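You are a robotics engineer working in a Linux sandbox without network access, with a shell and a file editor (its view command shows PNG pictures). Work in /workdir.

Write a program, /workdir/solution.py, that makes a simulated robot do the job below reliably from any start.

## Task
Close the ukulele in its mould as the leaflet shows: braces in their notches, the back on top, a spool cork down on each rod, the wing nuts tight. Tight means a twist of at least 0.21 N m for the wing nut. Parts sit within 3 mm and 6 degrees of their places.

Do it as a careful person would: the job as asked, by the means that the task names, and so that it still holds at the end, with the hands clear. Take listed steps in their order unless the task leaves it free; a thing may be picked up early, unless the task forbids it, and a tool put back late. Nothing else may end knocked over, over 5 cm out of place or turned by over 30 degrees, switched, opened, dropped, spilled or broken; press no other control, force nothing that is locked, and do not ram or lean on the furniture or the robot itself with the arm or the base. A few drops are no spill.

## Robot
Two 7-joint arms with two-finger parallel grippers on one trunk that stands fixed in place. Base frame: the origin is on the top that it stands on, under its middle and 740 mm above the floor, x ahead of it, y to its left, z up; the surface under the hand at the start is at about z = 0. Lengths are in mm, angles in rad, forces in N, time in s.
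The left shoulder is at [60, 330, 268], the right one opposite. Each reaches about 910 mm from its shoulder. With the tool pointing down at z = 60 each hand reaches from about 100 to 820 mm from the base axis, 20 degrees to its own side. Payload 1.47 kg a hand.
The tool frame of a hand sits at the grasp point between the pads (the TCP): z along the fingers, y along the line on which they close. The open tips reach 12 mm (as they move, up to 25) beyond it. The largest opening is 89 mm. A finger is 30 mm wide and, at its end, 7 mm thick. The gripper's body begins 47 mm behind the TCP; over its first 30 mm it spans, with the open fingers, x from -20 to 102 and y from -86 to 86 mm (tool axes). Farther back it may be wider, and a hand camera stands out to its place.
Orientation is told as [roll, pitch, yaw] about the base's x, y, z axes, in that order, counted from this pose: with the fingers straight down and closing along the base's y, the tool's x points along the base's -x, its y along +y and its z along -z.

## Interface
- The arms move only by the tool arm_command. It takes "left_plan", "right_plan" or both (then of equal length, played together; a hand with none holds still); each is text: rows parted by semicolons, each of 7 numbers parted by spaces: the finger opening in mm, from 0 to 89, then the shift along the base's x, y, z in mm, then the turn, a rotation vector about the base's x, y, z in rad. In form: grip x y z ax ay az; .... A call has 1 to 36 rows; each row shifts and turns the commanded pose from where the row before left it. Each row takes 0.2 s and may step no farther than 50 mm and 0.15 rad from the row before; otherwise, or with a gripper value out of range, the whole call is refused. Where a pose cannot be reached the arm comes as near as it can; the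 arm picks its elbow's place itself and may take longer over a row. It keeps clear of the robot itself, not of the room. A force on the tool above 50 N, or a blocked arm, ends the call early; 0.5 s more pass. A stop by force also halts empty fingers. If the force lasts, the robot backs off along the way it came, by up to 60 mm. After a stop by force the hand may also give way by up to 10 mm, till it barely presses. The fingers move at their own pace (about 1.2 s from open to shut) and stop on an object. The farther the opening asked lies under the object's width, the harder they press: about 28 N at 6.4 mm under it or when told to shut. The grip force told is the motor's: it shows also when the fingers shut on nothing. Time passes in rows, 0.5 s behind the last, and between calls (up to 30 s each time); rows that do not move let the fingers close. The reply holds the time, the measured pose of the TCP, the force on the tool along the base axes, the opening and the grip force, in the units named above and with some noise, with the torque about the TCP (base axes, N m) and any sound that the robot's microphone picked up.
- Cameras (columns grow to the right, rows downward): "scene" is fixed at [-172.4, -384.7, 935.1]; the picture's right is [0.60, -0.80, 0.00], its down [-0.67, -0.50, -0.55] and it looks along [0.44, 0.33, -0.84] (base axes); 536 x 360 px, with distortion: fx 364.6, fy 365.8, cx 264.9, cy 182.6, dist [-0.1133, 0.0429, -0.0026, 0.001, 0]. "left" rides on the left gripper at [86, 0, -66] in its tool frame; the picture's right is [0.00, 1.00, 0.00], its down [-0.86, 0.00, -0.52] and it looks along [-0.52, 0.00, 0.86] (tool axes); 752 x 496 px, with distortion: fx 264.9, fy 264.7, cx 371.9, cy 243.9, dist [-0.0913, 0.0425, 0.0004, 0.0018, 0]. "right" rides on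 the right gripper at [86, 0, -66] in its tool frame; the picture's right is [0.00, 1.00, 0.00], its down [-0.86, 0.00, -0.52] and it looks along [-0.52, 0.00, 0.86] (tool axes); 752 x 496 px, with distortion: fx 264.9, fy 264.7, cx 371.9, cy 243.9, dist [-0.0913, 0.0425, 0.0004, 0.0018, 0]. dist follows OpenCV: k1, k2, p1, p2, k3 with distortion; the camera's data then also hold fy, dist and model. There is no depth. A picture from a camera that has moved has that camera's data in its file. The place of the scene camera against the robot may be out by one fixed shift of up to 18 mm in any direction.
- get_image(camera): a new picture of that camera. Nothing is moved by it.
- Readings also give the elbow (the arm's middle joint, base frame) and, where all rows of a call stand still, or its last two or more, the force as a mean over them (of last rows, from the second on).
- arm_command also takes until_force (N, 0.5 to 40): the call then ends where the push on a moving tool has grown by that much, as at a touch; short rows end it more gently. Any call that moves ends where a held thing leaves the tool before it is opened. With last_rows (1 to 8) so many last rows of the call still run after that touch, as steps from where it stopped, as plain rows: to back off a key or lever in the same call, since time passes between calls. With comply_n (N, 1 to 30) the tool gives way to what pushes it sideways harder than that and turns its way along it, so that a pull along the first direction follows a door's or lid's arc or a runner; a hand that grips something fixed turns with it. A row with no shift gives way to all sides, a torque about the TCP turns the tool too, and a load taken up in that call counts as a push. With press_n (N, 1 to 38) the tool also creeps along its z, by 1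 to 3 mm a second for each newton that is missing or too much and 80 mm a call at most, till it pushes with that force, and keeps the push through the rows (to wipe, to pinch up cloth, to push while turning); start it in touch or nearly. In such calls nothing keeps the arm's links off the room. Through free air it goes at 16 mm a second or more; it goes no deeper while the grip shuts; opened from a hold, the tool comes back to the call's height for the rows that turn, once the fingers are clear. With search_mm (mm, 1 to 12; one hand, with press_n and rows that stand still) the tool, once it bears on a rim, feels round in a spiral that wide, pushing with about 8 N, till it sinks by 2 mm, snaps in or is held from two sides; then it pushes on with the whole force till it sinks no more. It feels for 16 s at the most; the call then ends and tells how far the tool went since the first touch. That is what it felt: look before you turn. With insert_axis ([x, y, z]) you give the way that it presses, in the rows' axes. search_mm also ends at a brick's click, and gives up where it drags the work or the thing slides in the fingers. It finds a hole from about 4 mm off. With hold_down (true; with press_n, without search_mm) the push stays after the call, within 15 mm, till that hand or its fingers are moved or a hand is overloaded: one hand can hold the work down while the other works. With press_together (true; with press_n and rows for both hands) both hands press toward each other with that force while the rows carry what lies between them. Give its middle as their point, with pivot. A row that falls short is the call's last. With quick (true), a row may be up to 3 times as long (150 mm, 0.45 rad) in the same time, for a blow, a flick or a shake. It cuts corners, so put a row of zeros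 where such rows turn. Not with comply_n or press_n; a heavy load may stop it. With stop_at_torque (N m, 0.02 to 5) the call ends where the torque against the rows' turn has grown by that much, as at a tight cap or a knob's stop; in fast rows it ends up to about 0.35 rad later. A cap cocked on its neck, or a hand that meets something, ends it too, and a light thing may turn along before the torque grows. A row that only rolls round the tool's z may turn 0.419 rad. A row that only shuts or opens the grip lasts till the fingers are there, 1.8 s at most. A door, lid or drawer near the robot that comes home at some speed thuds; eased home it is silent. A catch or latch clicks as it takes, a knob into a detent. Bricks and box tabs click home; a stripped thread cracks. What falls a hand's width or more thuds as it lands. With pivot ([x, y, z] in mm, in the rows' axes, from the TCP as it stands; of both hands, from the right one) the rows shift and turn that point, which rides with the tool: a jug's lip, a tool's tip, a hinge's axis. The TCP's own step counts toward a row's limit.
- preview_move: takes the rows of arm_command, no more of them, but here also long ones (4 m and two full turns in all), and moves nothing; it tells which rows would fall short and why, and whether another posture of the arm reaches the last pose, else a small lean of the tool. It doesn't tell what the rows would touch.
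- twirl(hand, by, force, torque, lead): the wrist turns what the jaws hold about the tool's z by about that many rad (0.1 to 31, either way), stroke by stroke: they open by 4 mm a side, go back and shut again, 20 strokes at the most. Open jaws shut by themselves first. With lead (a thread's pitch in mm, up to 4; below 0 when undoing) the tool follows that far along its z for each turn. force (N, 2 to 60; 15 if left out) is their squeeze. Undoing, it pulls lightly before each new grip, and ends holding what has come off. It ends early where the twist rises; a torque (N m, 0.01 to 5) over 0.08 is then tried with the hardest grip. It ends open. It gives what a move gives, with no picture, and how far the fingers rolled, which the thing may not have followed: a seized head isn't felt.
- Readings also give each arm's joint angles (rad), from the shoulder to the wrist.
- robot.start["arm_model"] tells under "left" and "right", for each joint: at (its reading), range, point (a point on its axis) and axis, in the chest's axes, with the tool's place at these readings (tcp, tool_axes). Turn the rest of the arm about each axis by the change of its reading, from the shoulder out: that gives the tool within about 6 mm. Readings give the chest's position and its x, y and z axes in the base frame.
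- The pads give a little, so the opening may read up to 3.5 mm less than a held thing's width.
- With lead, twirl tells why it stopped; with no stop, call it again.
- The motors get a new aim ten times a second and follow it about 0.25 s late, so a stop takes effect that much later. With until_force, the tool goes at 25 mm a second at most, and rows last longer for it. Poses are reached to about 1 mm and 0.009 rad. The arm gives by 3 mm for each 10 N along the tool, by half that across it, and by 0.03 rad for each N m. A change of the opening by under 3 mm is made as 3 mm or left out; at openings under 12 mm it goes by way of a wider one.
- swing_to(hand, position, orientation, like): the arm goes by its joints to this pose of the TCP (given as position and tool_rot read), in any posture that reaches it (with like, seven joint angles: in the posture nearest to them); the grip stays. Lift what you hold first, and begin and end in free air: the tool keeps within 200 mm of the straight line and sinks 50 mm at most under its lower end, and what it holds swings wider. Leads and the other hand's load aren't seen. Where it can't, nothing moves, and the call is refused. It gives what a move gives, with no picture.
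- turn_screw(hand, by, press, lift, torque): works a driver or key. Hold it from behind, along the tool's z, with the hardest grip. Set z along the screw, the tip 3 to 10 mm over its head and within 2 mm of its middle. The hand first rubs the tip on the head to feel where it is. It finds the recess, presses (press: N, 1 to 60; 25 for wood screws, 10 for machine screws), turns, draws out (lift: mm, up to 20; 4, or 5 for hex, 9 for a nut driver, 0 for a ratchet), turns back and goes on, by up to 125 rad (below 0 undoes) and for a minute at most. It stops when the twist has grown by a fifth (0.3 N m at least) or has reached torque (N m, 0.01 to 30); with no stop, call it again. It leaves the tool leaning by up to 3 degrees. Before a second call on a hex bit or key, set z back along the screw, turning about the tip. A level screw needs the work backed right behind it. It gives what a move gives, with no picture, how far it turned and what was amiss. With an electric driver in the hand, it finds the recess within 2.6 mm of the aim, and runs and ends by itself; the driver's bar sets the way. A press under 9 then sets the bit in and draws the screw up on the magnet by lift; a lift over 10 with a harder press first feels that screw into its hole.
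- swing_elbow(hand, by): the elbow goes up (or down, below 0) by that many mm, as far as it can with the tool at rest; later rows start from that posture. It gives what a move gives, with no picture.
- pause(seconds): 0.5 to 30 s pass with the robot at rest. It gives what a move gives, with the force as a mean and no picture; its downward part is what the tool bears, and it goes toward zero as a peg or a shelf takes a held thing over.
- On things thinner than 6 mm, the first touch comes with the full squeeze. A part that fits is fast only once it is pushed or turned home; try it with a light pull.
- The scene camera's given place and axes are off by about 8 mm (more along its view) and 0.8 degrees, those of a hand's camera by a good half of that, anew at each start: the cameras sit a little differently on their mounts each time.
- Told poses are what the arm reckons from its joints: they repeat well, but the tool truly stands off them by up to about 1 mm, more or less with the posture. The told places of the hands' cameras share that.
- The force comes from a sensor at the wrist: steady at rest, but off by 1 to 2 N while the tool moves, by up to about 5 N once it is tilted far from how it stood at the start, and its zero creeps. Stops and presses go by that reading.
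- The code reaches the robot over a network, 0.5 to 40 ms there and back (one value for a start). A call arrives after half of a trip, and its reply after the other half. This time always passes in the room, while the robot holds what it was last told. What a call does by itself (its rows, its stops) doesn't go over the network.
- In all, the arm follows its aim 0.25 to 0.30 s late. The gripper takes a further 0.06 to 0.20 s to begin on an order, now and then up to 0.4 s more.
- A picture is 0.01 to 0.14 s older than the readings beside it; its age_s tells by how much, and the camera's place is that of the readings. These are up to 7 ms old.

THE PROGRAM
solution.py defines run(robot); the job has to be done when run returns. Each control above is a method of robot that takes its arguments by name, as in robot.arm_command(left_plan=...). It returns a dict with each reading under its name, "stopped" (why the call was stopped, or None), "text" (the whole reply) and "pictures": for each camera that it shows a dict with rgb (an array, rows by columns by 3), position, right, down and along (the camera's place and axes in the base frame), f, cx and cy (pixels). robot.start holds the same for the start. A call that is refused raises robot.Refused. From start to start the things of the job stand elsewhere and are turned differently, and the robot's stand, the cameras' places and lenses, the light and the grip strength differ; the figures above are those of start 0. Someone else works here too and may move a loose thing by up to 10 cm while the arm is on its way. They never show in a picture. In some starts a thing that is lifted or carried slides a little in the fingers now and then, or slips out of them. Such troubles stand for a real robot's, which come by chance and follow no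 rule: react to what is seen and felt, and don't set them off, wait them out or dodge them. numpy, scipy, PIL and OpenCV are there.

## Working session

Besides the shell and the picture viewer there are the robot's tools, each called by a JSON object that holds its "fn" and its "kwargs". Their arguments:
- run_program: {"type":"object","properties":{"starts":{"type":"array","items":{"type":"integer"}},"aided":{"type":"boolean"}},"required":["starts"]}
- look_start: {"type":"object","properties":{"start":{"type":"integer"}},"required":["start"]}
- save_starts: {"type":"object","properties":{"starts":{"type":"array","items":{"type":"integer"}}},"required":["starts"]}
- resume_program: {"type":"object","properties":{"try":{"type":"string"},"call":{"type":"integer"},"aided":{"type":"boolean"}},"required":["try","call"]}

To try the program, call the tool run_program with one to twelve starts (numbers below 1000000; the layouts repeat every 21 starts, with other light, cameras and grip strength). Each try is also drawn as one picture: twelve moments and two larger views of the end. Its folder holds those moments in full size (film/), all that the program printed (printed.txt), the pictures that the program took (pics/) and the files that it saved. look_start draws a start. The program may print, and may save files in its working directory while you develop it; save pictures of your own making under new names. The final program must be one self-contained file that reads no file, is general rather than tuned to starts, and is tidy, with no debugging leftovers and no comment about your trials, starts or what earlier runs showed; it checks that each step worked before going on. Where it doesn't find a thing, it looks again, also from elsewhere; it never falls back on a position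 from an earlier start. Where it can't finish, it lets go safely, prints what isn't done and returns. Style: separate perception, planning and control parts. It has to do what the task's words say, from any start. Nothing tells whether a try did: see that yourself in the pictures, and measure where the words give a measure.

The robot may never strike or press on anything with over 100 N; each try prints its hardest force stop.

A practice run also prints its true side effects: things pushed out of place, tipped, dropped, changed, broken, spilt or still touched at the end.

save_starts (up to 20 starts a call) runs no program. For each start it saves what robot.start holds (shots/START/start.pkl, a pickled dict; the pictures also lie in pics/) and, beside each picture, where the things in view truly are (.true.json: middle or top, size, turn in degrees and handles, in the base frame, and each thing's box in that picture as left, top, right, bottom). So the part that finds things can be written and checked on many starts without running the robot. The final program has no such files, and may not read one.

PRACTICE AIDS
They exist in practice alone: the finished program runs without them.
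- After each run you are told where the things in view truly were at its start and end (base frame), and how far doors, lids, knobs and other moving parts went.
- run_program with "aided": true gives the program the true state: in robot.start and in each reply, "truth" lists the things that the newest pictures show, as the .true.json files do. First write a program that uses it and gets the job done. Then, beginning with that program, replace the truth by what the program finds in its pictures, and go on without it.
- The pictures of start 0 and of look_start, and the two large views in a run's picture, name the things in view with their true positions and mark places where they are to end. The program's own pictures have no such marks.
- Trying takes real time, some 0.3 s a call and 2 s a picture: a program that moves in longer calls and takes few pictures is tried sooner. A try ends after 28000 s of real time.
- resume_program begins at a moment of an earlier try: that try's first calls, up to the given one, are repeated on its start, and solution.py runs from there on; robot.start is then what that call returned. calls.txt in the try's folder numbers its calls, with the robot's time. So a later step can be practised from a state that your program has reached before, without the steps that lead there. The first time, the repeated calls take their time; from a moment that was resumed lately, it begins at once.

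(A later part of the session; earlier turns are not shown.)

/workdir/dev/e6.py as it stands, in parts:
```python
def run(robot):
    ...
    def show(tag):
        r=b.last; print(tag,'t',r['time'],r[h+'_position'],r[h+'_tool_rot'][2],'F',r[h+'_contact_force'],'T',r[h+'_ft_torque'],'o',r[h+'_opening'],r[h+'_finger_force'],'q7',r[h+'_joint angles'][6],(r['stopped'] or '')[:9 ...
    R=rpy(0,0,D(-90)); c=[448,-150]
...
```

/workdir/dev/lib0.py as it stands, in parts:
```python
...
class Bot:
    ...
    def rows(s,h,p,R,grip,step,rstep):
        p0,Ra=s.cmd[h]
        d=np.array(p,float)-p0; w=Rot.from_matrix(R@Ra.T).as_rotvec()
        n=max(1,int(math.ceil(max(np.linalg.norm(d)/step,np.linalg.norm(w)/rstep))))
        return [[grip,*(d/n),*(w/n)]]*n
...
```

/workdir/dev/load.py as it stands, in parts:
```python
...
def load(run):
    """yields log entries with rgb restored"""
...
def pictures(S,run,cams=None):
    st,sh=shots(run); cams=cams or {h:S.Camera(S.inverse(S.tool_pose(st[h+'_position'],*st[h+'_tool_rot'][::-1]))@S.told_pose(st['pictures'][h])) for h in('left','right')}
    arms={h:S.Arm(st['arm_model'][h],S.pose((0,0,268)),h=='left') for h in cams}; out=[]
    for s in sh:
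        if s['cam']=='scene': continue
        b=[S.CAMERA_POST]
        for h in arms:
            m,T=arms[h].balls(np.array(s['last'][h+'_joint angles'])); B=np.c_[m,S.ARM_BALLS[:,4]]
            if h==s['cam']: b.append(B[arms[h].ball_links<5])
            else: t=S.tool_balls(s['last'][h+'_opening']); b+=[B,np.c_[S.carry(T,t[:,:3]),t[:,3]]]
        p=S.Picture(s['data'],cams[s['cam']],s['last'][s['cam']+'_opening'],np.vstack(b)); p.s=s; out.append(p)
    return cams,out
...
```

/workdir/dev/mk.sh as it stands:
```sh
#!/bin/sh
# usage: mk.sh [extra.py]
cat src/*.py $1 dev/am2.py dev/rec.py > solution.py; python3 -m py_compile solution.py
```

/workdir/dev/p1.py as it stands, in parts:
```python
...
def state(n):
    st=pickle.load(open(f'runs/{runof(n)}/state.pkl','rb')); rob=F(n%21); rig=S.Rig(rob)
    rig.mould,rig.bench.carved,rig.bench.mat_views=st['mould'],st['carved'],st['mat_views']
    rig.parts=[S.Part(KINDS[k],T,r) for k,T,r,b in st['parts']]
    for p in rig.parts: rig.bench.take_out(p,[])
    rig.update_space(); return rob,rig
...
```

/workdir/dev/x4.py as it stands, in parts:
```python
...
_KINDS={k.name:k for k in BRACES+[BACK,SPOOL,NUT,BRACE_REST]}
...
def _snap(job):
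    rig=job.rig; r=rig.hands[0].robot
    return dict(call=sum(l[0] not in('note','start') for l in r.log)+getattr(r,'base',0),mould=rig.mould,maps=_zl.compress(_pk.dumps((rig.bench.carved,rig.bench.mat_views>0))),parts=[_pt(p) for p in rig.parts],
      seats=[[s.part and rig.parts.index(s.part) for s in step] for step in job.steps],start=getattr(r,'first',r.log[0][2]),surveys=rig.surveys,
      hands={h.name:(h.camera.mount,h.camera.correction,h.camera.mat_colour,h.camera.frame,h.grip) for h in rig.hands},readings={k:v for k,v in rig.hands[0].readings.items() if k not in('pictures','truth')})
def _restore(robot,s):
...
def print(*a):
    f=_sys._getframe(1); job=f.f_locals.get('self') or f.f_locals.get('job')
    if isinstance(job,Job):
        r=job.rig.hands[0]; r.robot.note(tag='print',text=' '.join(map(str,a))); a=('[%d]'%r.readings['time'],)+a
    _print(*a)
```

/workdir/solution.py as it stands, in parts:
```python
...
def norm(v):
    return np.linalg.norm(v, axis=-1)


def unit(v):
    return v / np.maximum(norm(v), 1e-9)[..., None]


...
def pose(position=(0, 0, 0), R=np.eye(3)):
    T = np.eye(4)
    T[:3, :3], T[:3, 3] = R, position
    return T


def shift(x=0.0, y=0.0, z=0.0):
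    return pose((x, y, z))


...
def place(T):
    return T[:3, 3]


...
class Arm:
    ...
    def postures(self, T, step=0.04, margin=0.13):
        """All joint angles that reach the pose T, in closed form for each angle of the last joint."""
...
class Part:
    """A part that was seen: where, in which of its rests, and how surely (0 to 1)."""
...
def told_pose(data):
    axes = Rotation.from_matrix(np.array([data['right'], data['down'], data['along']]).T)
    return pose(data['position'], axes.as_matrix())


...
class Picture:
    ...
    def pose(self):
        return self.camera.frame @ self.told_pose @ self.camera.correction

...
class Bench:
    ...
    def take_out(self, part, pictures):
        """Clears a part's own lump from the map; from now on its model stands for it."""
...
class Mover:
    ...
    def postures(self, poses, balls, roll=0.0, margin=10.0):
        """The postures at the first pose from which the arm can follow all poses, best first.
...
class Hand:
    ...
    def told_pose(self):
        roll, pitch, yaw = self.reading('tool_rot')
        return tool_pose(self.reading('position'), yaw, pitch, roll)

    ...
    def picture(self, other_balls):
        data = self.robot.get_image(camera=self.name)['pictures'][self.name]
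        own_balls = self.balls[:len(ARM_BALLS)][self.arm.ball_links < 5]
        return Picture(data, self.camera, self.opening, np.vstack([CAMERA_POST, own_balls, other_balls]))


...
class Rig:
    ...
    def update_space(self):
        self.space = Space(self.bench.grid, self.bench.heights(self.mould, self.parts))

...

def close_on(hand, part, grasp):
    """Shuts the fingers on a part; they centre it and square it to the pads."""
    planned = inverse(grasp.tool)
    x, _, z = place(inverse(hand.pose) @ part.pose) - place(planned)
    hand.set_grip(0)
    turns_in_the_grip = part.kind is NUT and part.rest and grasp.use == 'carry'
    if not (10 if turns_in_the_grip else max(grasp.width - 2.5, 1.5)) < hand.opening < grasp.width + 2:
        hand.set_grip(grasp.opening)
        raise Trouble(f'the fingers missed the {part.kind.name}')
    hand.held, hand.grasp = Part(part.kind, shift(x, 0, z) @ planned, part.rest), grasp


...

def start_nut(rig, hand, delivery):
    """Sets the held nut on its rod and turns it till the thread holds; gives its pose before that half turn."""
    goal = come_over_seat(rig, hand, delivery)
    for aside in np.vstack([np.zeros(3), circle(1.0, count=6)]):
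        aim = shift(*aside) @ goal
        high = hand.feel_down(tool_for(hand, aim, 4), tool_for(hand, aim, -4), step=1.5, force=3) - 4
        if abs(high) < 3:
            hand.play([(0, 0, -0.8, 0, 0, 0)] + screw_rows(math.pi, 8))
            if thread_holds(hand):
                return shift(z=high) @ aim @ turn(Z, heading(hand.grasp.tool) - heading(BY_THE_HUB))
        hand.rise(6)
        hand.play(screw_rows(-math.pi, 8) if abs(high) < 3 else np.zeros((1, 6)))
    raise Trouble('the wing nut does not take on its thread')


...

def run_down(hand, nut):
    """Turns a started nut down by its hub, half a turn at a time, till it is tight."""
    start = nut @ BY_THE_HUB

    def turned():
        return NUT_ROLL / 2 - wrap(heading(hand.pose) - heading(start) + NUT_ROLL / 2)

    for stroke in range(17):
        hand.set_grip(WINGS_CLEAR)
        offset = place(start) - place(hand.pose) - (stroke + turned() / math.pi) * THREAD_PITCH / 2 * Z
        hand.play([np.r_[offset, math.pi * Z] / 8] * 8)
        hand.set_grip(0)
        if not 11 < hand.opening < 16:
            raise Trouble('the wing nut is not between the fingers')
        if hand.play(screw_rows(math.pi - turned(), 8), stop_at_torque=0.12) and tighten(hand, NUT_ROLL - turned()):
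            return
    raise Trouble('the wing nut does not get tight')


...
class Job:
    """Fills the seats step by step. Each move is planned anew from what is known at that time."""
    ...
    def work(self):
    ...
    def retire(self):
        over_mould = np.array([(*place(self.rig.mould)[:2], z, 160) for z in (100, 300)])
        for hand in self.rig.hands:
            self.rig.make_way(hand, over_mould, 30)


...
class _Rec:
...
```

```bash
cd /workdir && export OMP_NUM_THREADS=1 OPENBLAS_NUM_THREADS=1 && sed -i "s/getattr(r,'base',0)/r.__dict__.get('base',0)/; s/getattr(r,'first',r.log\[0\]\[2\])/r.__dict__.get('first',r.log[0][2])/" dev/x4.py && cat > dev/dry.py <<'E'
"""dry.py N: runs the dev solution's job on a kinematic fake (no contact, stale pictures) to catch slips of the pen"""
import sys,pickle,importlib.util,numpy as np,glob,os,time
from scipy.spatial.transform import Rotation as Rot
spec=importlib.util.spec_from_file_location('sol','/workdir/solution.py'); S=importlib.util.module_from_spec(spec); sys.modules['sol']=S; spec.loader.exec_module(S)
n=int(sys.argv[1])
class F:
    class Refused(Exception): pass
    def __init__(s):
        s.start=pickle.load(open(f'/workdir/shots/{n%21}/start.pkl','rb')); s.st={k:v for k,v in s.start.items() if k!='pictures'}; s.tw=0; s.calls=0
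    def H(s,h): return [x for x in job.rig.hands if x.name==h][0]
    def put(s,h,T):
        s.st[h+'_position']=S.place(T); s.st[h+'_tool_rot']=Rot.from_matrix((T@S.POINTING_DOWN)[:3,:3]).as_euler('xyz')
    def swing_to(s,hand,position,orientation,like):
        s.st.update({hand+'_joint angles':like,hand+'_position':position,hand+'_tool_rot':orientation,'stopped':None}); return dict(s.st)
    def get_image(s,camera):
        H=s.H(camera); C=H.told_pose@H.camera.mount; return dict(pictures={camera:dict(s.start['pictures'][camera],position=C[:3,3],right=C[:3,0],down=C[:3,1],along=C[:3,2])})
    def arm_command(s,left_plan=None,right_plan=None,until_force=None,stop_at_torque=None,**kw):
        h='left' if left_plan else 'right'; H=s.H(h); rows=np.array([r.split() for r in (left_plan or right_plan).split(';')],float); T=H.told_pose; q=H.joints; s.st['stopped']=None
        assert len(rows)<=36 and (S.norm(rows[:,1:4])<=50).all() and all(S.norm(r[4:])<=(.419 if abs(S.unit(r[4:])@T[:3,2])>.99 else .15) for r in rows),rows
        for r in rows:
            T=S.pose(S.place(T)+r[1:4],Rot.from_rotvec(r[4:]).as_matrix()@T[:3,:3]); Q=H.arm.postures(T,margin=0.02)
            if len(Q): q=Q[S.norm(Q-q).argmin()]
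        f=sys._getframe(1); names={}
        while f: names[f.f_code.co_name]=f.f_locals; f=f.f_back
        if until_force and ('insert' in names or 'start_nut' in names or 'lay' in names): T=S.shift(z=4)@T; s.st['stopped']='force'
        if stop_at_torque and names.get('run_down',{}).get('stroke',9)>2: s.st['stopped']='torque'
        s.tw=s.tw+.03 if 'tighten' in names else 0
        s.st[h+'_ft_torque']=[0,0,s.tw]; s.st[h+'_mean force']=[0,0,-6 if rows[0,3]==2.5 else 0]
        g=rows[-1,0]
        if g>0: s.st[h+'_opening']=g
        elif 'close_on' in names: s.st[h+'_opening']=names['close_on']['grasp'].width
        elif not H.held: s.st[h+'_opening']=13.7
        s.put(h,T); s.st[h+'_joint angles']=q; return dict(s.st)
rob=S._Rec(F()); job=S.Job(rob); rig=job.rig
st=pickle.load(open(sorted(glob.glob(f'/workdir/runs/*_start{n}/state.pkl'))[-1],'rb'))
rig.mould,rig.bench.carved,rig.bench.mat_views=st['mould'],st['carved'],st['mat_views']
rig.parts=[S.Part(S._KINDS[k],T,r) for k,T,r,b in st['parts']]
for p in rig.parts: rig.bench.take_out(p,[])
rig.update_space()
_fit=S.fit; S.fit=lambda *a,**k:_fit(*a,**k)*0; _ag=S.agreement; S.agreement=lambda *a,**k:_ag(*a,**k)*0+.9
t=time.time(); job.work(); job.retire(); print('calls',len([l for l in rob.log if l[0]!='note']),'pics',sum(l[0]=='get_image' for l in rob.log),round(time.time()-t),'s')
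s=[l[1]['snap'] for l in rob.log if l[1].get('tag')=='snap'][3]; S._restore(S._Rec(F()),s); print(len(pickle.dumps(s)))
E
sh dev/mk.sh dev/x4.py; python3 dev/dry.py 35
```

```text
calls 573 pics 113 32 s
32151
```

{"fn": "run_program", "kwargs": {"starts": [42,24,25,35], "aided": true}}

```text
start 42: the program ran to its end; ended at 1255 s after 903 calls; force stops 0; side effects: uke nut0 is still touched; picture: runs/015_start42/film.png
truly, at the start (base frame, mm): middle brace middle [67.0, -102.0, 7.0], turned 156.0 degrees; short brace middle [80.0, 180.0, 7.0], turned -18.0 degrees; long brace middle [105.0, 88.0, 9.0], turned 94.0 degrees; ukulele back middle [325.0, 328.0, 13.0], turned 176.0 degrees; clamp spool middle [330.0, -85.0, 9.0], turned -157.0 degrees; clamp spool middle [-17.0, -84.0, 9.0], turned -76.0 degrees; clamp spool middle [551.0, -240.0, 9.0], turned 87.0 degrees; clamp spool middle [248.0, -218.0, 9.0], turned -149.0 degrees; clamp spool middle [393.0, -136.0, 9.0], turned -100.0 degrees; wing nut middle [256.0, -139.0, 7.0], turned 50.0 degrees; wing nut middle [199.0, -119.0, 7.0], turned -173.0 degrees; wing nut middle [54.0, -220.0, 7.0], turned 164.0 degrees; wing nut middle [590.0, -121.0, 7.0], turned -38.0 degrees; wing nut middle [373.0, -206.0, 7.0], turned 66.0 degrees; rectifier valve middle [368.0, -289.0, 57.0], turned -90.0 degrees; power valve middle [283.0, -289.0, 49.0], turned -90.0 degrees
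truly, at the end (base frame, mm): ukulele back middle [306.0, 91.0, 83.0], turned -90.0 degrees; clamp spool middle [308.0, -41.0, 82.0], turned 25.0 degrees; clamp spool middle [398.0, 35.0, 82.0], turned -43.0 degrees; clamp spool middle [217.0, 35.0, 82.0], turned 13.0 degrees; clamp spool middle [236.0, 169.0, 82.0], turned 95.0 degrees; clamp spool middle [380.0, 169.0, 82.0], turned -24.0 degrees; wing nut middle [217.0, 35.0, 119.0], turned 0.0 degrees; wing nut middle [218.0, 35.0, 102.0], turned 157.0 degrees; wing nut middle [54.0, -220.0, 7.0], turned 164.0 degrees; wing nut middle [373.0, -206.0, 7.0], turned 66.0 degrees; brace rest middle [148.0, 97.0, 4.0], turned -90.0 degrees; power valve middle [198.0, -289.0, 49.0], turned -90.0 degrees; power valve middle [283.0, -289.0, 49.0], turned -90.0 degrees; ukulele leaflet middle [566.0, 127.0, 133.0], turned -89.0 degrees; rectifier valve middle [368.0, -289.0, 57.0], turned -90.0 degrees; valve block middle [283.0, -315.0, 10.0], turned -90.0 degrees
[372] the spool lies otherwise than planned
[553] the wing nut is not between the fingers
[628] the wing nut does not take on its thread
[680] the wing nut does not take on its thread
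[731] the wing nut does not take on its thread
[783] the wing nut does not take on its thread
[834] the wing nut does not take on its thread
[863] the right hand fell short: None
[915] the wing nut does not take on its thread
[967] the wing nut does not take on its thread
[1018] the wing nut does not take on its thread
[1070] the wing nut does not take on its thread
[1098] the right hand fell short: None
[1150] the wing nut does not take on its thread
[1202] the wing nut does not take on its thread
[1254] the wing nut does not take on its thread
[1254] Giving up: the wing nut does not take on its thread
[1254] Not in place: wing nut, wing nut, wing nut, wing nut, wing nut
real s 2244 cpu 73

start 24: the program ran to its end; ended at 1268 s after 992 calls; force stops 0; side effects: uke nut3 is still touched; picture: runs/015_start24/film.png
truly, at the start (base frame, mm): middle brace middle [109.0, 124.0, 7.0], turned 125.0 degrees; short brace middle [151.0, 206.0, 9.0], turned -104.0 degrees; long brace middle [115.0, -115.0, 9.0], turned 99.0 degrees; ukulele back middle [360.0, 320.0, 13.0], turned 176.0 degrees; clamp spool middle [529.0, -336.0, 9.0], turned -87.0 degrees; clamp spool middle [288.0, -193.0, 9.0], turned -7.0 degrees; clamp spool middle [424.0, -142.0, 9.0], turned -178.0 degrees; clamp spool middle [187.0, -260.0, 9.0], turned -52.0 degrees; clamp spool middle [605.0, -262.0, 9.0], turned -107.0 degrees; wing nut middle [476.0, -161.0, 7.0], turned -110.0 degrees; wing nut middle [271.0, -128.0, 7.0], turned 158.0 degrees; wing nut middle [347.0, -229.0, 7.0], turned -103.0 degrees; wing nut middle [507.0, -210.0, 7.0], turned -166.0 degrees; wing nut middle [459.0, -271.0, 7.0], turned -69.0 degrees; rectifier valve middle [418.0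, -339.0, 57.0], turned -90.0 degrees; power valve middle [333.0, -339.0, 49.0], turned -90.0 degrees
truly, at the end (base frame, mm): ukulele back middle [356.0, 40.0, 83.0], turned -90.0 degrees; clamp spool middle [267.0, -15.0, 82.0], turned 61.0 degrees; clamp spool middle [285.0, 118.0, 82.0], turned 175.0 degrees; clamp spool middle [449.0, -15.0, 82.0], turned 105.0 degrees; clamp spool middle [430.0, 119.0, 82.0], turned 11.0 degrees; clamp spool middle [358.0, -91.0, 82.0], turned -53.0 degrees; wing nut middle [476.0, -161.0, 7.0], turned -110.0 degrees; wing nut middle [271.0, -128.0, 7.0], turned 158.0 degrees; wing nut middle [268.0, -15.0, 102.0], turned -149.0 degrees; wing nut middle [267.0, -16.0, 119.0], turned -180.0 degrees; wing nut middle [459.0, -271.0, 7.0], turned -69.0 degrees; brace rest middle [195.0, 64.0, 4.0], turned -90.0 degrees; power valve middle [248.0, -339.0, 49.0], turned -90.0 degrees; power valve middle [333.0, -339.0, 49.0], turned -90.0 degrees; ukulele leaflet middle [617.0, 40.0, 133.0], turned -90.0 degrees; rectifier valve middle [418.0, -339.0, 57.0], turned -90.0 degrees
[411] the spool does not go into its place
[588] the wing nut is not between the fingers
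[649] the wing nut does not take on its thread
[702] the wing nut does not take on its thread
[749] the wing nut does not take on its thread
[797] the wing nut does not take on its thread
[844] the wing nut does not take on its thread
[891] the wing nut does not take on its thread
[938] the wing nut does not take on its thread
[986] the wing nut does not take on its thread
[1033] the wing nut does not take on its thread
[1079] the wing nut does not take on its thread
[1126] the wing nut does not take on its thread
[1173] the wing nut does not take on its thread
[1221] the wing nut does not take on its thread
[1268] the wing nut does not take on its thread
[1268] Giving up: the wing nut does not take on its thread
[1268] Not in place: wing nut, wing nut, wing nut, wing nut, wing nut
real s 2241 cpu 72

start 25: the program ran to its end; ended at 1136 s after 868 calls; force stops 0; side effects: uke nut0 is still touched; picture: runs/015_start25/film.png
truly, at the start (base frame, mm): middle brace middle [78.0, 85.0, 7.0], turned 161.0 degrees; short brace middle [311.0, -119.0, 7.0], turned -20.0 degrees; long brace middle [198.0, 25.0, 11.0], turned 0.0 degrees; ukulele back middle [352.0, 425.0, 13.0], turned -179.0 degrees; clamp spool middle [371.0, -67.0, 9.0], turned 26.0 degrees; clamp spool middle [145.0, 233.0, 9.0], turned 105.0 degrees; clamp spool middle [584.0, -138.0, 9.0], turned -149.0 degrees; clamp spool middle [449.0, -51.0, 9.0], turned -160.0 degrees; clamp spool middle [390.0, -161.0, 9.0], turned 101.0 degrees; wing nut middle [195.0, -149.0, 7.0], turned -42.0 degrees; wing nut middle [275.0, -33.0, 7.0], turned 123.0 degrees; wing nut middle [118.0, -237.0, 7.0], turned -60.0 degrees; wing nut middle [447.0, -136.0, 7.0], turned 99.0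 degrees; wing nut middle [506.0, -112.0, 7.0], turned 153.0 degrees; rectifier valve middle [418.0, -239.0, 57.0], turned -90.0 degrees; power valve middle [333.0, -239.0, 49.0], turned -90.0 degrees
truly, at the end (base frame, mm): ukulele back middle [357.0, 141.0, 83.0], turned -90.0 degrees; clamp spool middle [267.0, 85.0, 82.0], turned -160.0 degrees; clamp spool middle [358.0, 10.0, 82.0], turned -139.0 degrees; clamp spool middle [448.0, 85.0, 82.0], turned 161.0 degrees; clamp spool middle [285.0, 219.0, 82.0], turned 138.0 degrees; clamp spool middle [430.0, 219.0, 82.0], turned 38.0 degrees; wing nut middle [429.0, 218.0, 121.0], turned 30.0 degrees; wing nut middle [275.0, -33.0, 7.0], turned 123.0 degrees; wing nut middle [118.0, -237.0, 7.0], turned -60.0 degrees; wing nut middle [430.0, 218.0, 105.0], turned -72.0 degrees; wing nut middle [506.0, -112.0, 7.0], turned 153.0 degrees; ukulele leaflet middle [617.0, 140.0, 133.0], turned -90.0 degrees; brace rest middle [200.0, 148.0, 4.0], turned -90.0 degrees; rectifier valve middle [418.0, -239.0, 57.0], turned -90.0 degrees; power valve middle [333.0, -239.0, 49.0], turned -90.0 degrees; power valve middle [248.0, -239.0, 49.0], turned -90.0 degrees
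[250] the fingers missed the back
[255] the back is not where it was
[504] arm_command was refused: row 1 steps farther than a row can; nothing moved
[551] the left hand fell short: None
[596] the wing nut does not take on its thread
[643] the wing nut does not take on its thread
[687] the wing nut does not take on its thread
[732] the wing nut does not take on its thread
[777] the wing nut does not take on its thread
[821] the wing nut does not take on its thread
[865] the wing nut does not take on its thread
[910] the wing nut does not take on its thread
[955] the wing nut does not take on its thread
[1000] the wing nut does not take on its thread
[1045] the wing nut does not take on its thread
[1090] the wing nut does not take on its thread
[1136] the wing nut does not take on its thread
[1136] Giving up: the wing nut does not take on its thread
[1136] Not in place: wing nut, wing nut, wing nut, wing nut, wing nut
real s 2102 cpu 71

start 35: the program ran to its end; ended at 185 s after 182 calls; force stops 0; side effects: uke long is still touched; picture: runs/015_start35/film.png
truly, at the start (base frame, mm): middle brace middle [85.0, 635.0, 7.0], turned 133.0 degrees; short brace middle [231.0, 684.0, 4.0], turned -153.0 degrees; long brace middle [170.0, 538.0, 10.0], turned 75.0 degrees; ukulele back middle [378.0, 758.0, 13.0], turned -180.0 degrees; clamp spool middle [103.0, 443.0, 9.0], turned -121.0 degrees; clamp spool middle [450.0, 208.0, 9.0], turned -112.0 degrees; clamp spool middle [316.0, 241.0, 9.0], turned -156.0 degrees; clamp spool middle [590.0, 199.0, 9.0], turned -158.0 degrees; wing nut middle [287.0, 318.0, 7.0], turned 45.0 degrees; wing nut middle [245.0, 224.0, 7.0], turned -30.0 degrees; wing nut middle [409.0, 286.0,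 7.0], turned 21.0 degrees; wing nut middle [484.0, 490.0, 7.0], turned -101.0 degrees; wing nut middle [138.0, 384.0, 7.0], turned 125.0 degrees; amplifier leaflet middle [617.0, -160.0, 133.0], turned -90.0 degrees; small valve middle [418.0, 57.0, 43.0], turned -90.0 degrees; rectifier valve middle [418.0, 111.0, 57.0], turned -90.0 degrees
truly, at the end (base frame, mm): middle brace middle [358.0, 565.0, 63.0], turned -90.0 degrees; short brace middle [231.0, 684.0, 4.0], turned -153.0 degrees; long brace middle [448.0, 529.0, 223.0], turned 127.0 degrees; ukulele back middle [378.0, 758.0, 13.0], turned -180.0 degrees; clamp spool middle [103.0, 443.0, 9.0], turned -121.0 degrees; clamp spool middle [64.0, 220.0, 9.0], turned 106.0 degrees; clamp spool middle [450.0, 208.0, 9.0], turned -112.0 degrees; clamp spool middle [316.0, 241.0, 9.0], turned -156.0 degrees; clamp spool middle [590.0, 199.0, 9.0], turned -158.0 degrees; wing nut middle [287.0, 318.0, 7.0], turned 45.0 degrees; wing nut middle [245.0, 224.0, 7.0], turned -30.0 degrees; wing nut middle [409.0, 286.0, 7.0], turned 21.0 degrees; wing nut middle [484.0, 490.0, 7.0], turned -101.0 degrees; wing nut middle [138.0, 384.0, 7.0], turned 125.0 degrees; ukulele leaflet middle [617.0, 490.0, 133.0], turned -90.0 degrees; brace rest middle [198.0, 498.0, 4.0], turned -90.0 degrees
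[135] the middle brace lies otherwise than planned
[173] no way for the left arm
[173] no way for the left arm
[173] no way for the left arm
[173] no way for the left arm
[173] no way for the left arm
[173] no way for the left arm
[173] no way for the left arm
[173] no way for the left arm
[173] no way for the left arm
[173] no way for the left arm
[173] no way for the left arm
[173] no way for the left arm
[173] no way for the left arm
[173] no way for the left arm
[173] no way for the left arm
[173] Giving up: no way for the left arm
[173] Not in place: long brace, short brace, back, spool, spool, spool, spool, spool, wing nut, wing nut, wing nut, wing nut, wing nut
real s 325 cpu 41
```

```bash
cd /workdir && export OMP_NUM_THREADS=1 OPENBLAS_NUM_THREADS=1 && cat > dev/lg.py <<'E'
"""lg.py RUN [t0 t1]: calls between two times; without times the moves"""
import sys,pickle,numpy as np,glob
np.set_printoptions(precision=1,suppress=True,linewidth=200)
L=pickle.load(open(glob.glob(f'/workdir/runs/{sys.argv[1]}*')[-1]+'/log.pkl','rb')); t=0; n=0; k=0
rng=[float(v) for v in sys.argv[2:4]]
for name,kw,r,_ in L:
    t=r.get('time',t); n+=name not in('note','start')
    on=rng and rng[0]<=t<=rng[1]
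    if name=='note':
        if kw['tag']=='snap': k+=1
        if kw['tag']=='move' and (on or not rng): print('%.0f snap%d %s'%(t,k-1,kw['what']))
        if kw['tag']=='print' and (on or not rng): print('%.0f   !! %s'%(t,kw['text']))
        if on and kw['tag'] not in('snap','move','print'): print('   look',kw['tag'],n+1)
    elif on and name!='get_image' and name!='start':
        if 'refused' in r: print(n,name,'REFUSED',r['refused'][:60]); continue
        h=kw.get('hand') or ('left' if 'left_plan' in kw else 'right'); s=''
        if name=='arm_command':
            R=np.array([x.split() for x in kw[h+'_plan'].split(';')],float); s='%d g%.0f d%s a%.2f '%(len(R),R[0,0],R[:,1:4].sum(0),R[:,6].sum())+' '.join('%s=%s'%(a[:5],b) for a,b in kw.items() if 'plan' not in a)
        print('%.1f %s %s %s -> %s y%.2f o%.1f F%s Tz%.2f %s'%(t,h[0],name[:3],s,np.array(r[h+'_position']),r[h+'_tool_rot'][2],r[h+'_opening'],np.array(r[h+'_contact_force']),r[h+'_ft_torque'][2],(r['stopped'] or '').split(':')[-1][:60]))
E
python3 dev/lg.py 015_start42 | head -24; python3 dev/lg.py 015_start42 484 560
```

```text
105 snap0 short brace0 [ 78 180] r c1.7 seat
158 snap1 long brace0 [104  88] r c1.5 seat
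176 snap2 middle brace0 [  65 -101] l c3.3 seat
238 snap3 back0 [324 328] l c1.7 seat
259 snap4 spool0 [ 391 -136] l c0.7 seat
294 snap5 spool0 [ 550 -240] r c1.3 seat
325 snap6 spool0 [ 245 -219] l c1.6 seat
368 snap7 spool0 [327 -84] l c2.4 seat
372   !! the spool lies otherwise than planned
375 snap8 spool0 [329 -86] r c1.8 seat
401 snap9 spool0 [-19 -84] l c4.3 seat
434 snap10 wing nut1 [ 198 -128] r c7.3 stand
465 snap11 wing nut0 [ 496 -250] r c0.7 seat
553   !! the wing nut is not between the fingers
556 snap12 wing nut1 [ 248 -134] l c5.7 stand
580 snap13 wing nut0 [ 506 -210] r c0.5 seat
628   !! the wing nut does not take on its thread
642 snap14 wing nut0 [ 506 -210] r c0.5 seat
680   !! the wing nut does not take on its thread
694 snap15 wing nut0 [ 506 -210] r c0.5 seat
732   !! the wing nut does not take on its thread
745 snap16 wing nut0 [ 506 -210] r c0.5 seat
783   !! the wing nut does not take on its thread
797 snap17 wing nut0 [ 506 -210] r c0.5 seat
484.3 r arm 8 g0 d[ 0.9 -0.3 -9.3] a-0.01 until=3 -> [218.5  35.1 132.1] y-0.00 o2.8 F[0.3 0.1 0.1] Tz-0.04  the force on the tool changed by as much as was asked; the 
486.7 r arm 9 g0 d[ 0.   0.  -1.3] a-3.14  -> [217.1  35.  131.5] y3.13 o3.2 F[ 0.1 -0.3  2.7] Tz0.02 
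487.6 r arm 2 g0 d[0. 0. 0.] a0.00  -> [217.1  34.9 131.5] y3.13 o2.8 F[ 0.3 -0.3  2.5] Tz0.02 
489.0 r arm 4 g0 d[0.  0.  2.5] a0.00  -> [217.1  34.9 131.5] y3.13 o2.8 F[ 1.3  2.7 -4.6] Tz-0.03 
489.8 r arm 1 g0 d[ 0.   0.  -2.5] a0.00  -> [217.1  35.  131.5] y3.14 o2.8 F[-0.4 -0.6  2.2] Tz-0.04 
491.1 r arm 1 g42 d[0. 0. 0.] a0.00  -> [217.3  35.2 130.4] y3.14 o42.0 F[-0.1  0.  -0.3] Tz-0.01 
493.3 r arm 8 g42 d[-0.5 -0.4 -5.1] a3.14  -> [216.1  34.1 125.4] y0.00 o42.0 F[-0.1 -0.1  0. ] Tz-0.02 
494.7 r arm 1 g0 d[0. 0. 0.] a0.00  -> [216.1  35.  126. ] y0.00 o13.6 F[ 0.   2.5 -0.3] Tz-0.01 
497.2 r arm 8 g0 d[ 0.   0.  -0.5] a-3.14 stop_=0.12 -> [217.3  35.  125.4] y3.14 o12.7 F[2.5 1.7 1.7] Tz0.02 
498.6 r arm 1 g42 d[0. 0. 0.] a0.00  -> [216.2  34.2 125.2] y3.14 o42.0 F[-0.2  0.1 -0.3] Tz-0.02 
500.8 r arm 8 g42 d[ 0.6  0.6 -0.4] a3.14  -> [218.1  35.1 124.2] y0.00 o42.0 F[-0.3 -0.1 -0.2] Tz-0.02 
502.5 r arm 1 g0 d[0. 0. 0.] a0.00  -> [218.   34.9 124.1] y-0.00 o12.7 F[ 0.1 -0.3  0.1] Tz-0.04 
504.7 r arm 8 g0 d[ 0.   0.  -0.5] a-3.14 stop_=0.12 -> [217.9  35.1 123.6] y-3.14 o12.7 F[0.  0.2 0. ] Tz0.00 
506.1 r arm 1 g42 d[0. 0. 0.] a0.00  -> [217.9  35.1 123.5] y-3.14 o42.0 F[-0.1 -0.1 -0.2] Tz-0.01 
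508.2 r arm 8 g42 d[-1.1 -0.3  0.8] a3.14  -> [216.8  35.1 124. ] y0.01 o42.0 F[-0.1  0.1  0. ] Tz-0.02 
509.6 r arm 1 g0 d[0. 0. 0.] a0.00  -> [216.9  35.1 124. ] y0.00 o12.7 F[-0.2  0.   0.1] Tz-0.03 
512.1 r arm 8 g0 d[ 0.   0.  -0.5] a-3.14 stop_=0.12 -> [218.7  35.1 123.6] y3.13 o12.7 F[ 4.3  0.4 -0.2] Tz0.01 
513.7 r arm 1 g42 d[0. 0. 0.] a0.00  -> [218.8  35.1 123.6] y3.13 o42.0 F[-0.2  0.  -0.1] Tz-0.01 
515.9 r arm 8 g42 d[-2.  -0.3  0.2] a3.14  -> [215.1  35.5 123.3] y0.00 o42.0 F[-0.2  0.  -0.4] Tz-0.01 
517.5 r arm 1 g0 d[0. 0. 0.] a0.00  -> [215.   35.3 123.1] y-0.00 o12.7 F[-0.1 -1.1 -0.3] Tz-0.02 
520.1 r arm 8 g0 d[ 0.   0.  -0.5] a-3.14 stop_=0.12 -> [219.9  35.  122.7] y3.13 o13.2 F[10.2 -0.1 -0.2] Tz0.01 
521.9 r arm 1 g42 d[0. 0. 0.] a0.00  -> [219.9  35.  122.7] y3.13 o42.0 F[ 0.  -0.1 -0.3] Tz-0.01 
524.1 r arm 8 g42 d[-3.1 -0.2  0.6] a3.14  -> [211.9  35.1 123. ] y0.01 o42.0 F[-0.2  0.2 -0.1] Tz-0.01 
525.4 r arm 1 g0 d[0. 0. 0.] a0.00  -> [212.  35. 123.] y0.01 o12.7 F[-0.5 -0.8 -0.1] Tz0.00 
527.0 r arm 8 g0 d[ 0.   0.  -0.5] a-3.15 stop_=0.12 -> [215.8  40.1 123.1] y-1.24 o12.7 F[-0.9 -1.   0. ] Tz-0.05  the torque grew by the amount asked; the commanded pose is 
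527.7 r arm 1 g0 d[ 0.  0. -0.] a-0.12  -> [216.3  40.3 123.1] y-1.36 o12.7 F[1.3 0.2 0. ] Tz0.02 
528.5 r arm 1 g0 d[ 0.  0. -0.] a-0.12  -> [216.8  40.5 123.1] y-1.48 o12.7 F[ 3.3  1.6 -0.1] Tz0.04 
529.3 r arm 1 g0 d[ 0.  0. -0.] a-0.12  -> [217.5  40.5 123.1] y-1.60 o12.7 F[ 5.4  1.5 -0.1] Tz0.05 
530.0 r arm 1 g0 d[ 0.  0. -0.] a-0.12  -> [217.9  40.7 123.2] y-1.72 o12.7 F[ 5.7  1.  -0.2] Tz0.04 
530.8 r arm 1 g0 d[ 0.  0. -0.] a-0.12  -> [218.6  40.4 123.3] y-1.84 o12.7 F[ 7.9  2.2 -0.3] Tz0.05 
531.6 r arm 1 g0 d[ 0.  0. -0.] a-0.12  -> [219.2  40.2 123.1] y-1.96 o12.7 F[ 7.8  0.6 -0.1] Tz0.00 
532.3 r arm 1 g0 d[ 0.  0. -0.] a-0.12  -> [219.7  40.  123.1] y-2.08 o12.7 F[9.8 2.  0.1] Tz0.07 
533.1 r arm 1 g0 d[ 0.  0. -0.] a-0.12  -> [220.4  39.6 123.3] y-2.20 o12.7 F[10.6  0.2 -0.1] Tz0.07 
533.9 r arm 1 g0 d[ 0.  0. -0.] a-0.12  -> [220.9  39.2 123.4] y-2.32 o12.7 F[11.8 -0.9 -0.4] Tz0.07 
534.6 r arm 1 g0 d[ 0.  0. -0.] a-0.12  -> [221.5  38.9 123.2] y-2.44 o13.2 F[12.3 -1.5 -0.2] Tz0.08 
535.6 r arm 1 g0 d[ 0.  0. -0.] a-0.12  -> [221.8  38.5 123.2] y-2.57 o12.7 F[12.8 -2.5 -0.2] Tz0.03 
536.3 r arm 1 g0 d[ 0.  0. -0.] a-0.12  -> [222.   37.8 123.2] y-2.68 o13.2 F[13.  -3.2  0. ] Tz0.06 
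537.1 r arm 1 g0 d[ 0.  0. -0.] a-0.12  -> [222.3  37.3 123.2] y-2.81 o13.2 F[13.4 -5.4 -0.1] Tz0.07 
537.9 r arm 1 g0 d[ 0.  0. -0.] a-0.12  -> [222.7  36.7 123.2] y-2.93 o13.2 F[13.7 -6.5  0.1] Tz0.07 
538.6 r arm 1 g0 d[ 0.  0. -0.] a-0.12  -> [222.8  36.2 123.2] y-3.04 o13.2 F[14.2 -7.5  0.2] Tz0.07 
539.4 r arm 1 g0 d[ 0.  0. -0.] a-0.12  -> [222.5  35.7 123.2] y3.12 o13.2 F[15.4 -9.2  0.7] Tz0.06 
540.2 r arm 1 g0 d[ 0.  0. -0.] a-0.12  -> [222.5  35.1 123.1] y3.00 o13.2 F[ 13.8 -11.1   2.1] Tz0.07 
540.9 r arm 1 g0 d[ 0.  0. -0.] a-0.12  -> [222.2  34.7 123. ] y2.88 o13.2 F[ 12.9 -10.5   1.8] Tz0.05 
541.7 r arm 1 g0 d[ 0.  0. -0.] a-0.12  -> [221.5  34.6 123.2] y2.76 o13.2 F[ 11.6 -13.2   3.3] Tz0.05 
542.5 r arm 1 g0 d[ 0.  0. -0.] a-0.12  -> [221.1  34.2 123.1] y2.63 o12.7 F[ 10.7 -11.8   2.9] Tz0.04 
543.2 r arm 1 g0 d[ 0.  0. -0.] a-0.12  -> [220.4  33.8 122.7] y2.52 o13.2 F[ 10.3 -12.7   3.8] Tz0.04 
544.1 r arm 1 g0 d[ 0.  0. -0.] a-0.12  -> [219.8  34.2 122.6] y2.40 o12.7 F[  8.8 -12.6   1.4] Tz0.02 
544.8 r arm 1 g0 d[ 0.  0. -0.] a-0.12  -> [219.6  34.  122.5] y2.28 o12.7 F[  8.6 -13.7   2.6] Tz0.03 
545.6 r arm 1 g0 d[ 0.  0. -0.] a-0.12  -> [219.3  33.9 122.4] y2.16 o12.7 F[  8.4 -13.    2.2] Tz0.02 
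546.4 r arm 1 g0 d[ 0.  0. -0.] a-0.12  -> [219.2  33.7 122.3] y2.04 o12.7 F[  5.6 -12.6   2.7] Tz0.03 
547.1 r arm 1 g0 d[ 0.  0. -0.] a-0.12  -> [219.   33.6 122.3] y1.92 o12.7 F[  5.6 -12.4   2.8] Tz0.02 
547.9 r arm 1 g0 d[ 0.  0. -0.] a-0.12  -> [218.8  33.5 122.3] y1.80 o12.7 F[  5.6 -12.8   3.1] Tz0.01 
549.7 r arm 1 g42 d[0. 0. 0.] a0.00  -> [218.8  33.5 122.3] y1.80 o42.0 F[-0.2 -0.1  0. ] Tz-0.02 
552.0 r arm 8 g42 d[-2.   1.3  0.2] a3.14  -> [214.   42.3 123.2] y-1.33 o42.0 F[-0.2 -0.2  0. ] Tz-0.02 
553.2 r arm 1 g0 d[0. 0. 0.] a0.00  -> [215.6  42.6 123.7] y-1.33 o32.3 F[ 3.4  2.2 -0.1] Tz0.03 
553   !! the wing nut is not between the fingers
554.4 r arm 1 g42 d[0. 0. 0.] a0.00  -> [213.9  41.4 123. ] y-1.33 o42.0 F[-0.3  0.  -0.1] Tz-0.02 
556.1 r arm 4 g42 d[ 0.  0. 30.] a0.00 until=15 -> [213.5  41.4 153. ] y-1.33 o42.0 F[-0.2 -0.1 -0.2] Tz-0.02 
556 snap12 wing nut1 [ 248 -134] l c5.7 stand
558.2 l arm 1 g47 d[0. 0. 0.] a0.00  -> [439.9 330.5 397.7] y3.14 o47.2 F[ 0.8 -0.4 -0.2] Tz0.00 
```

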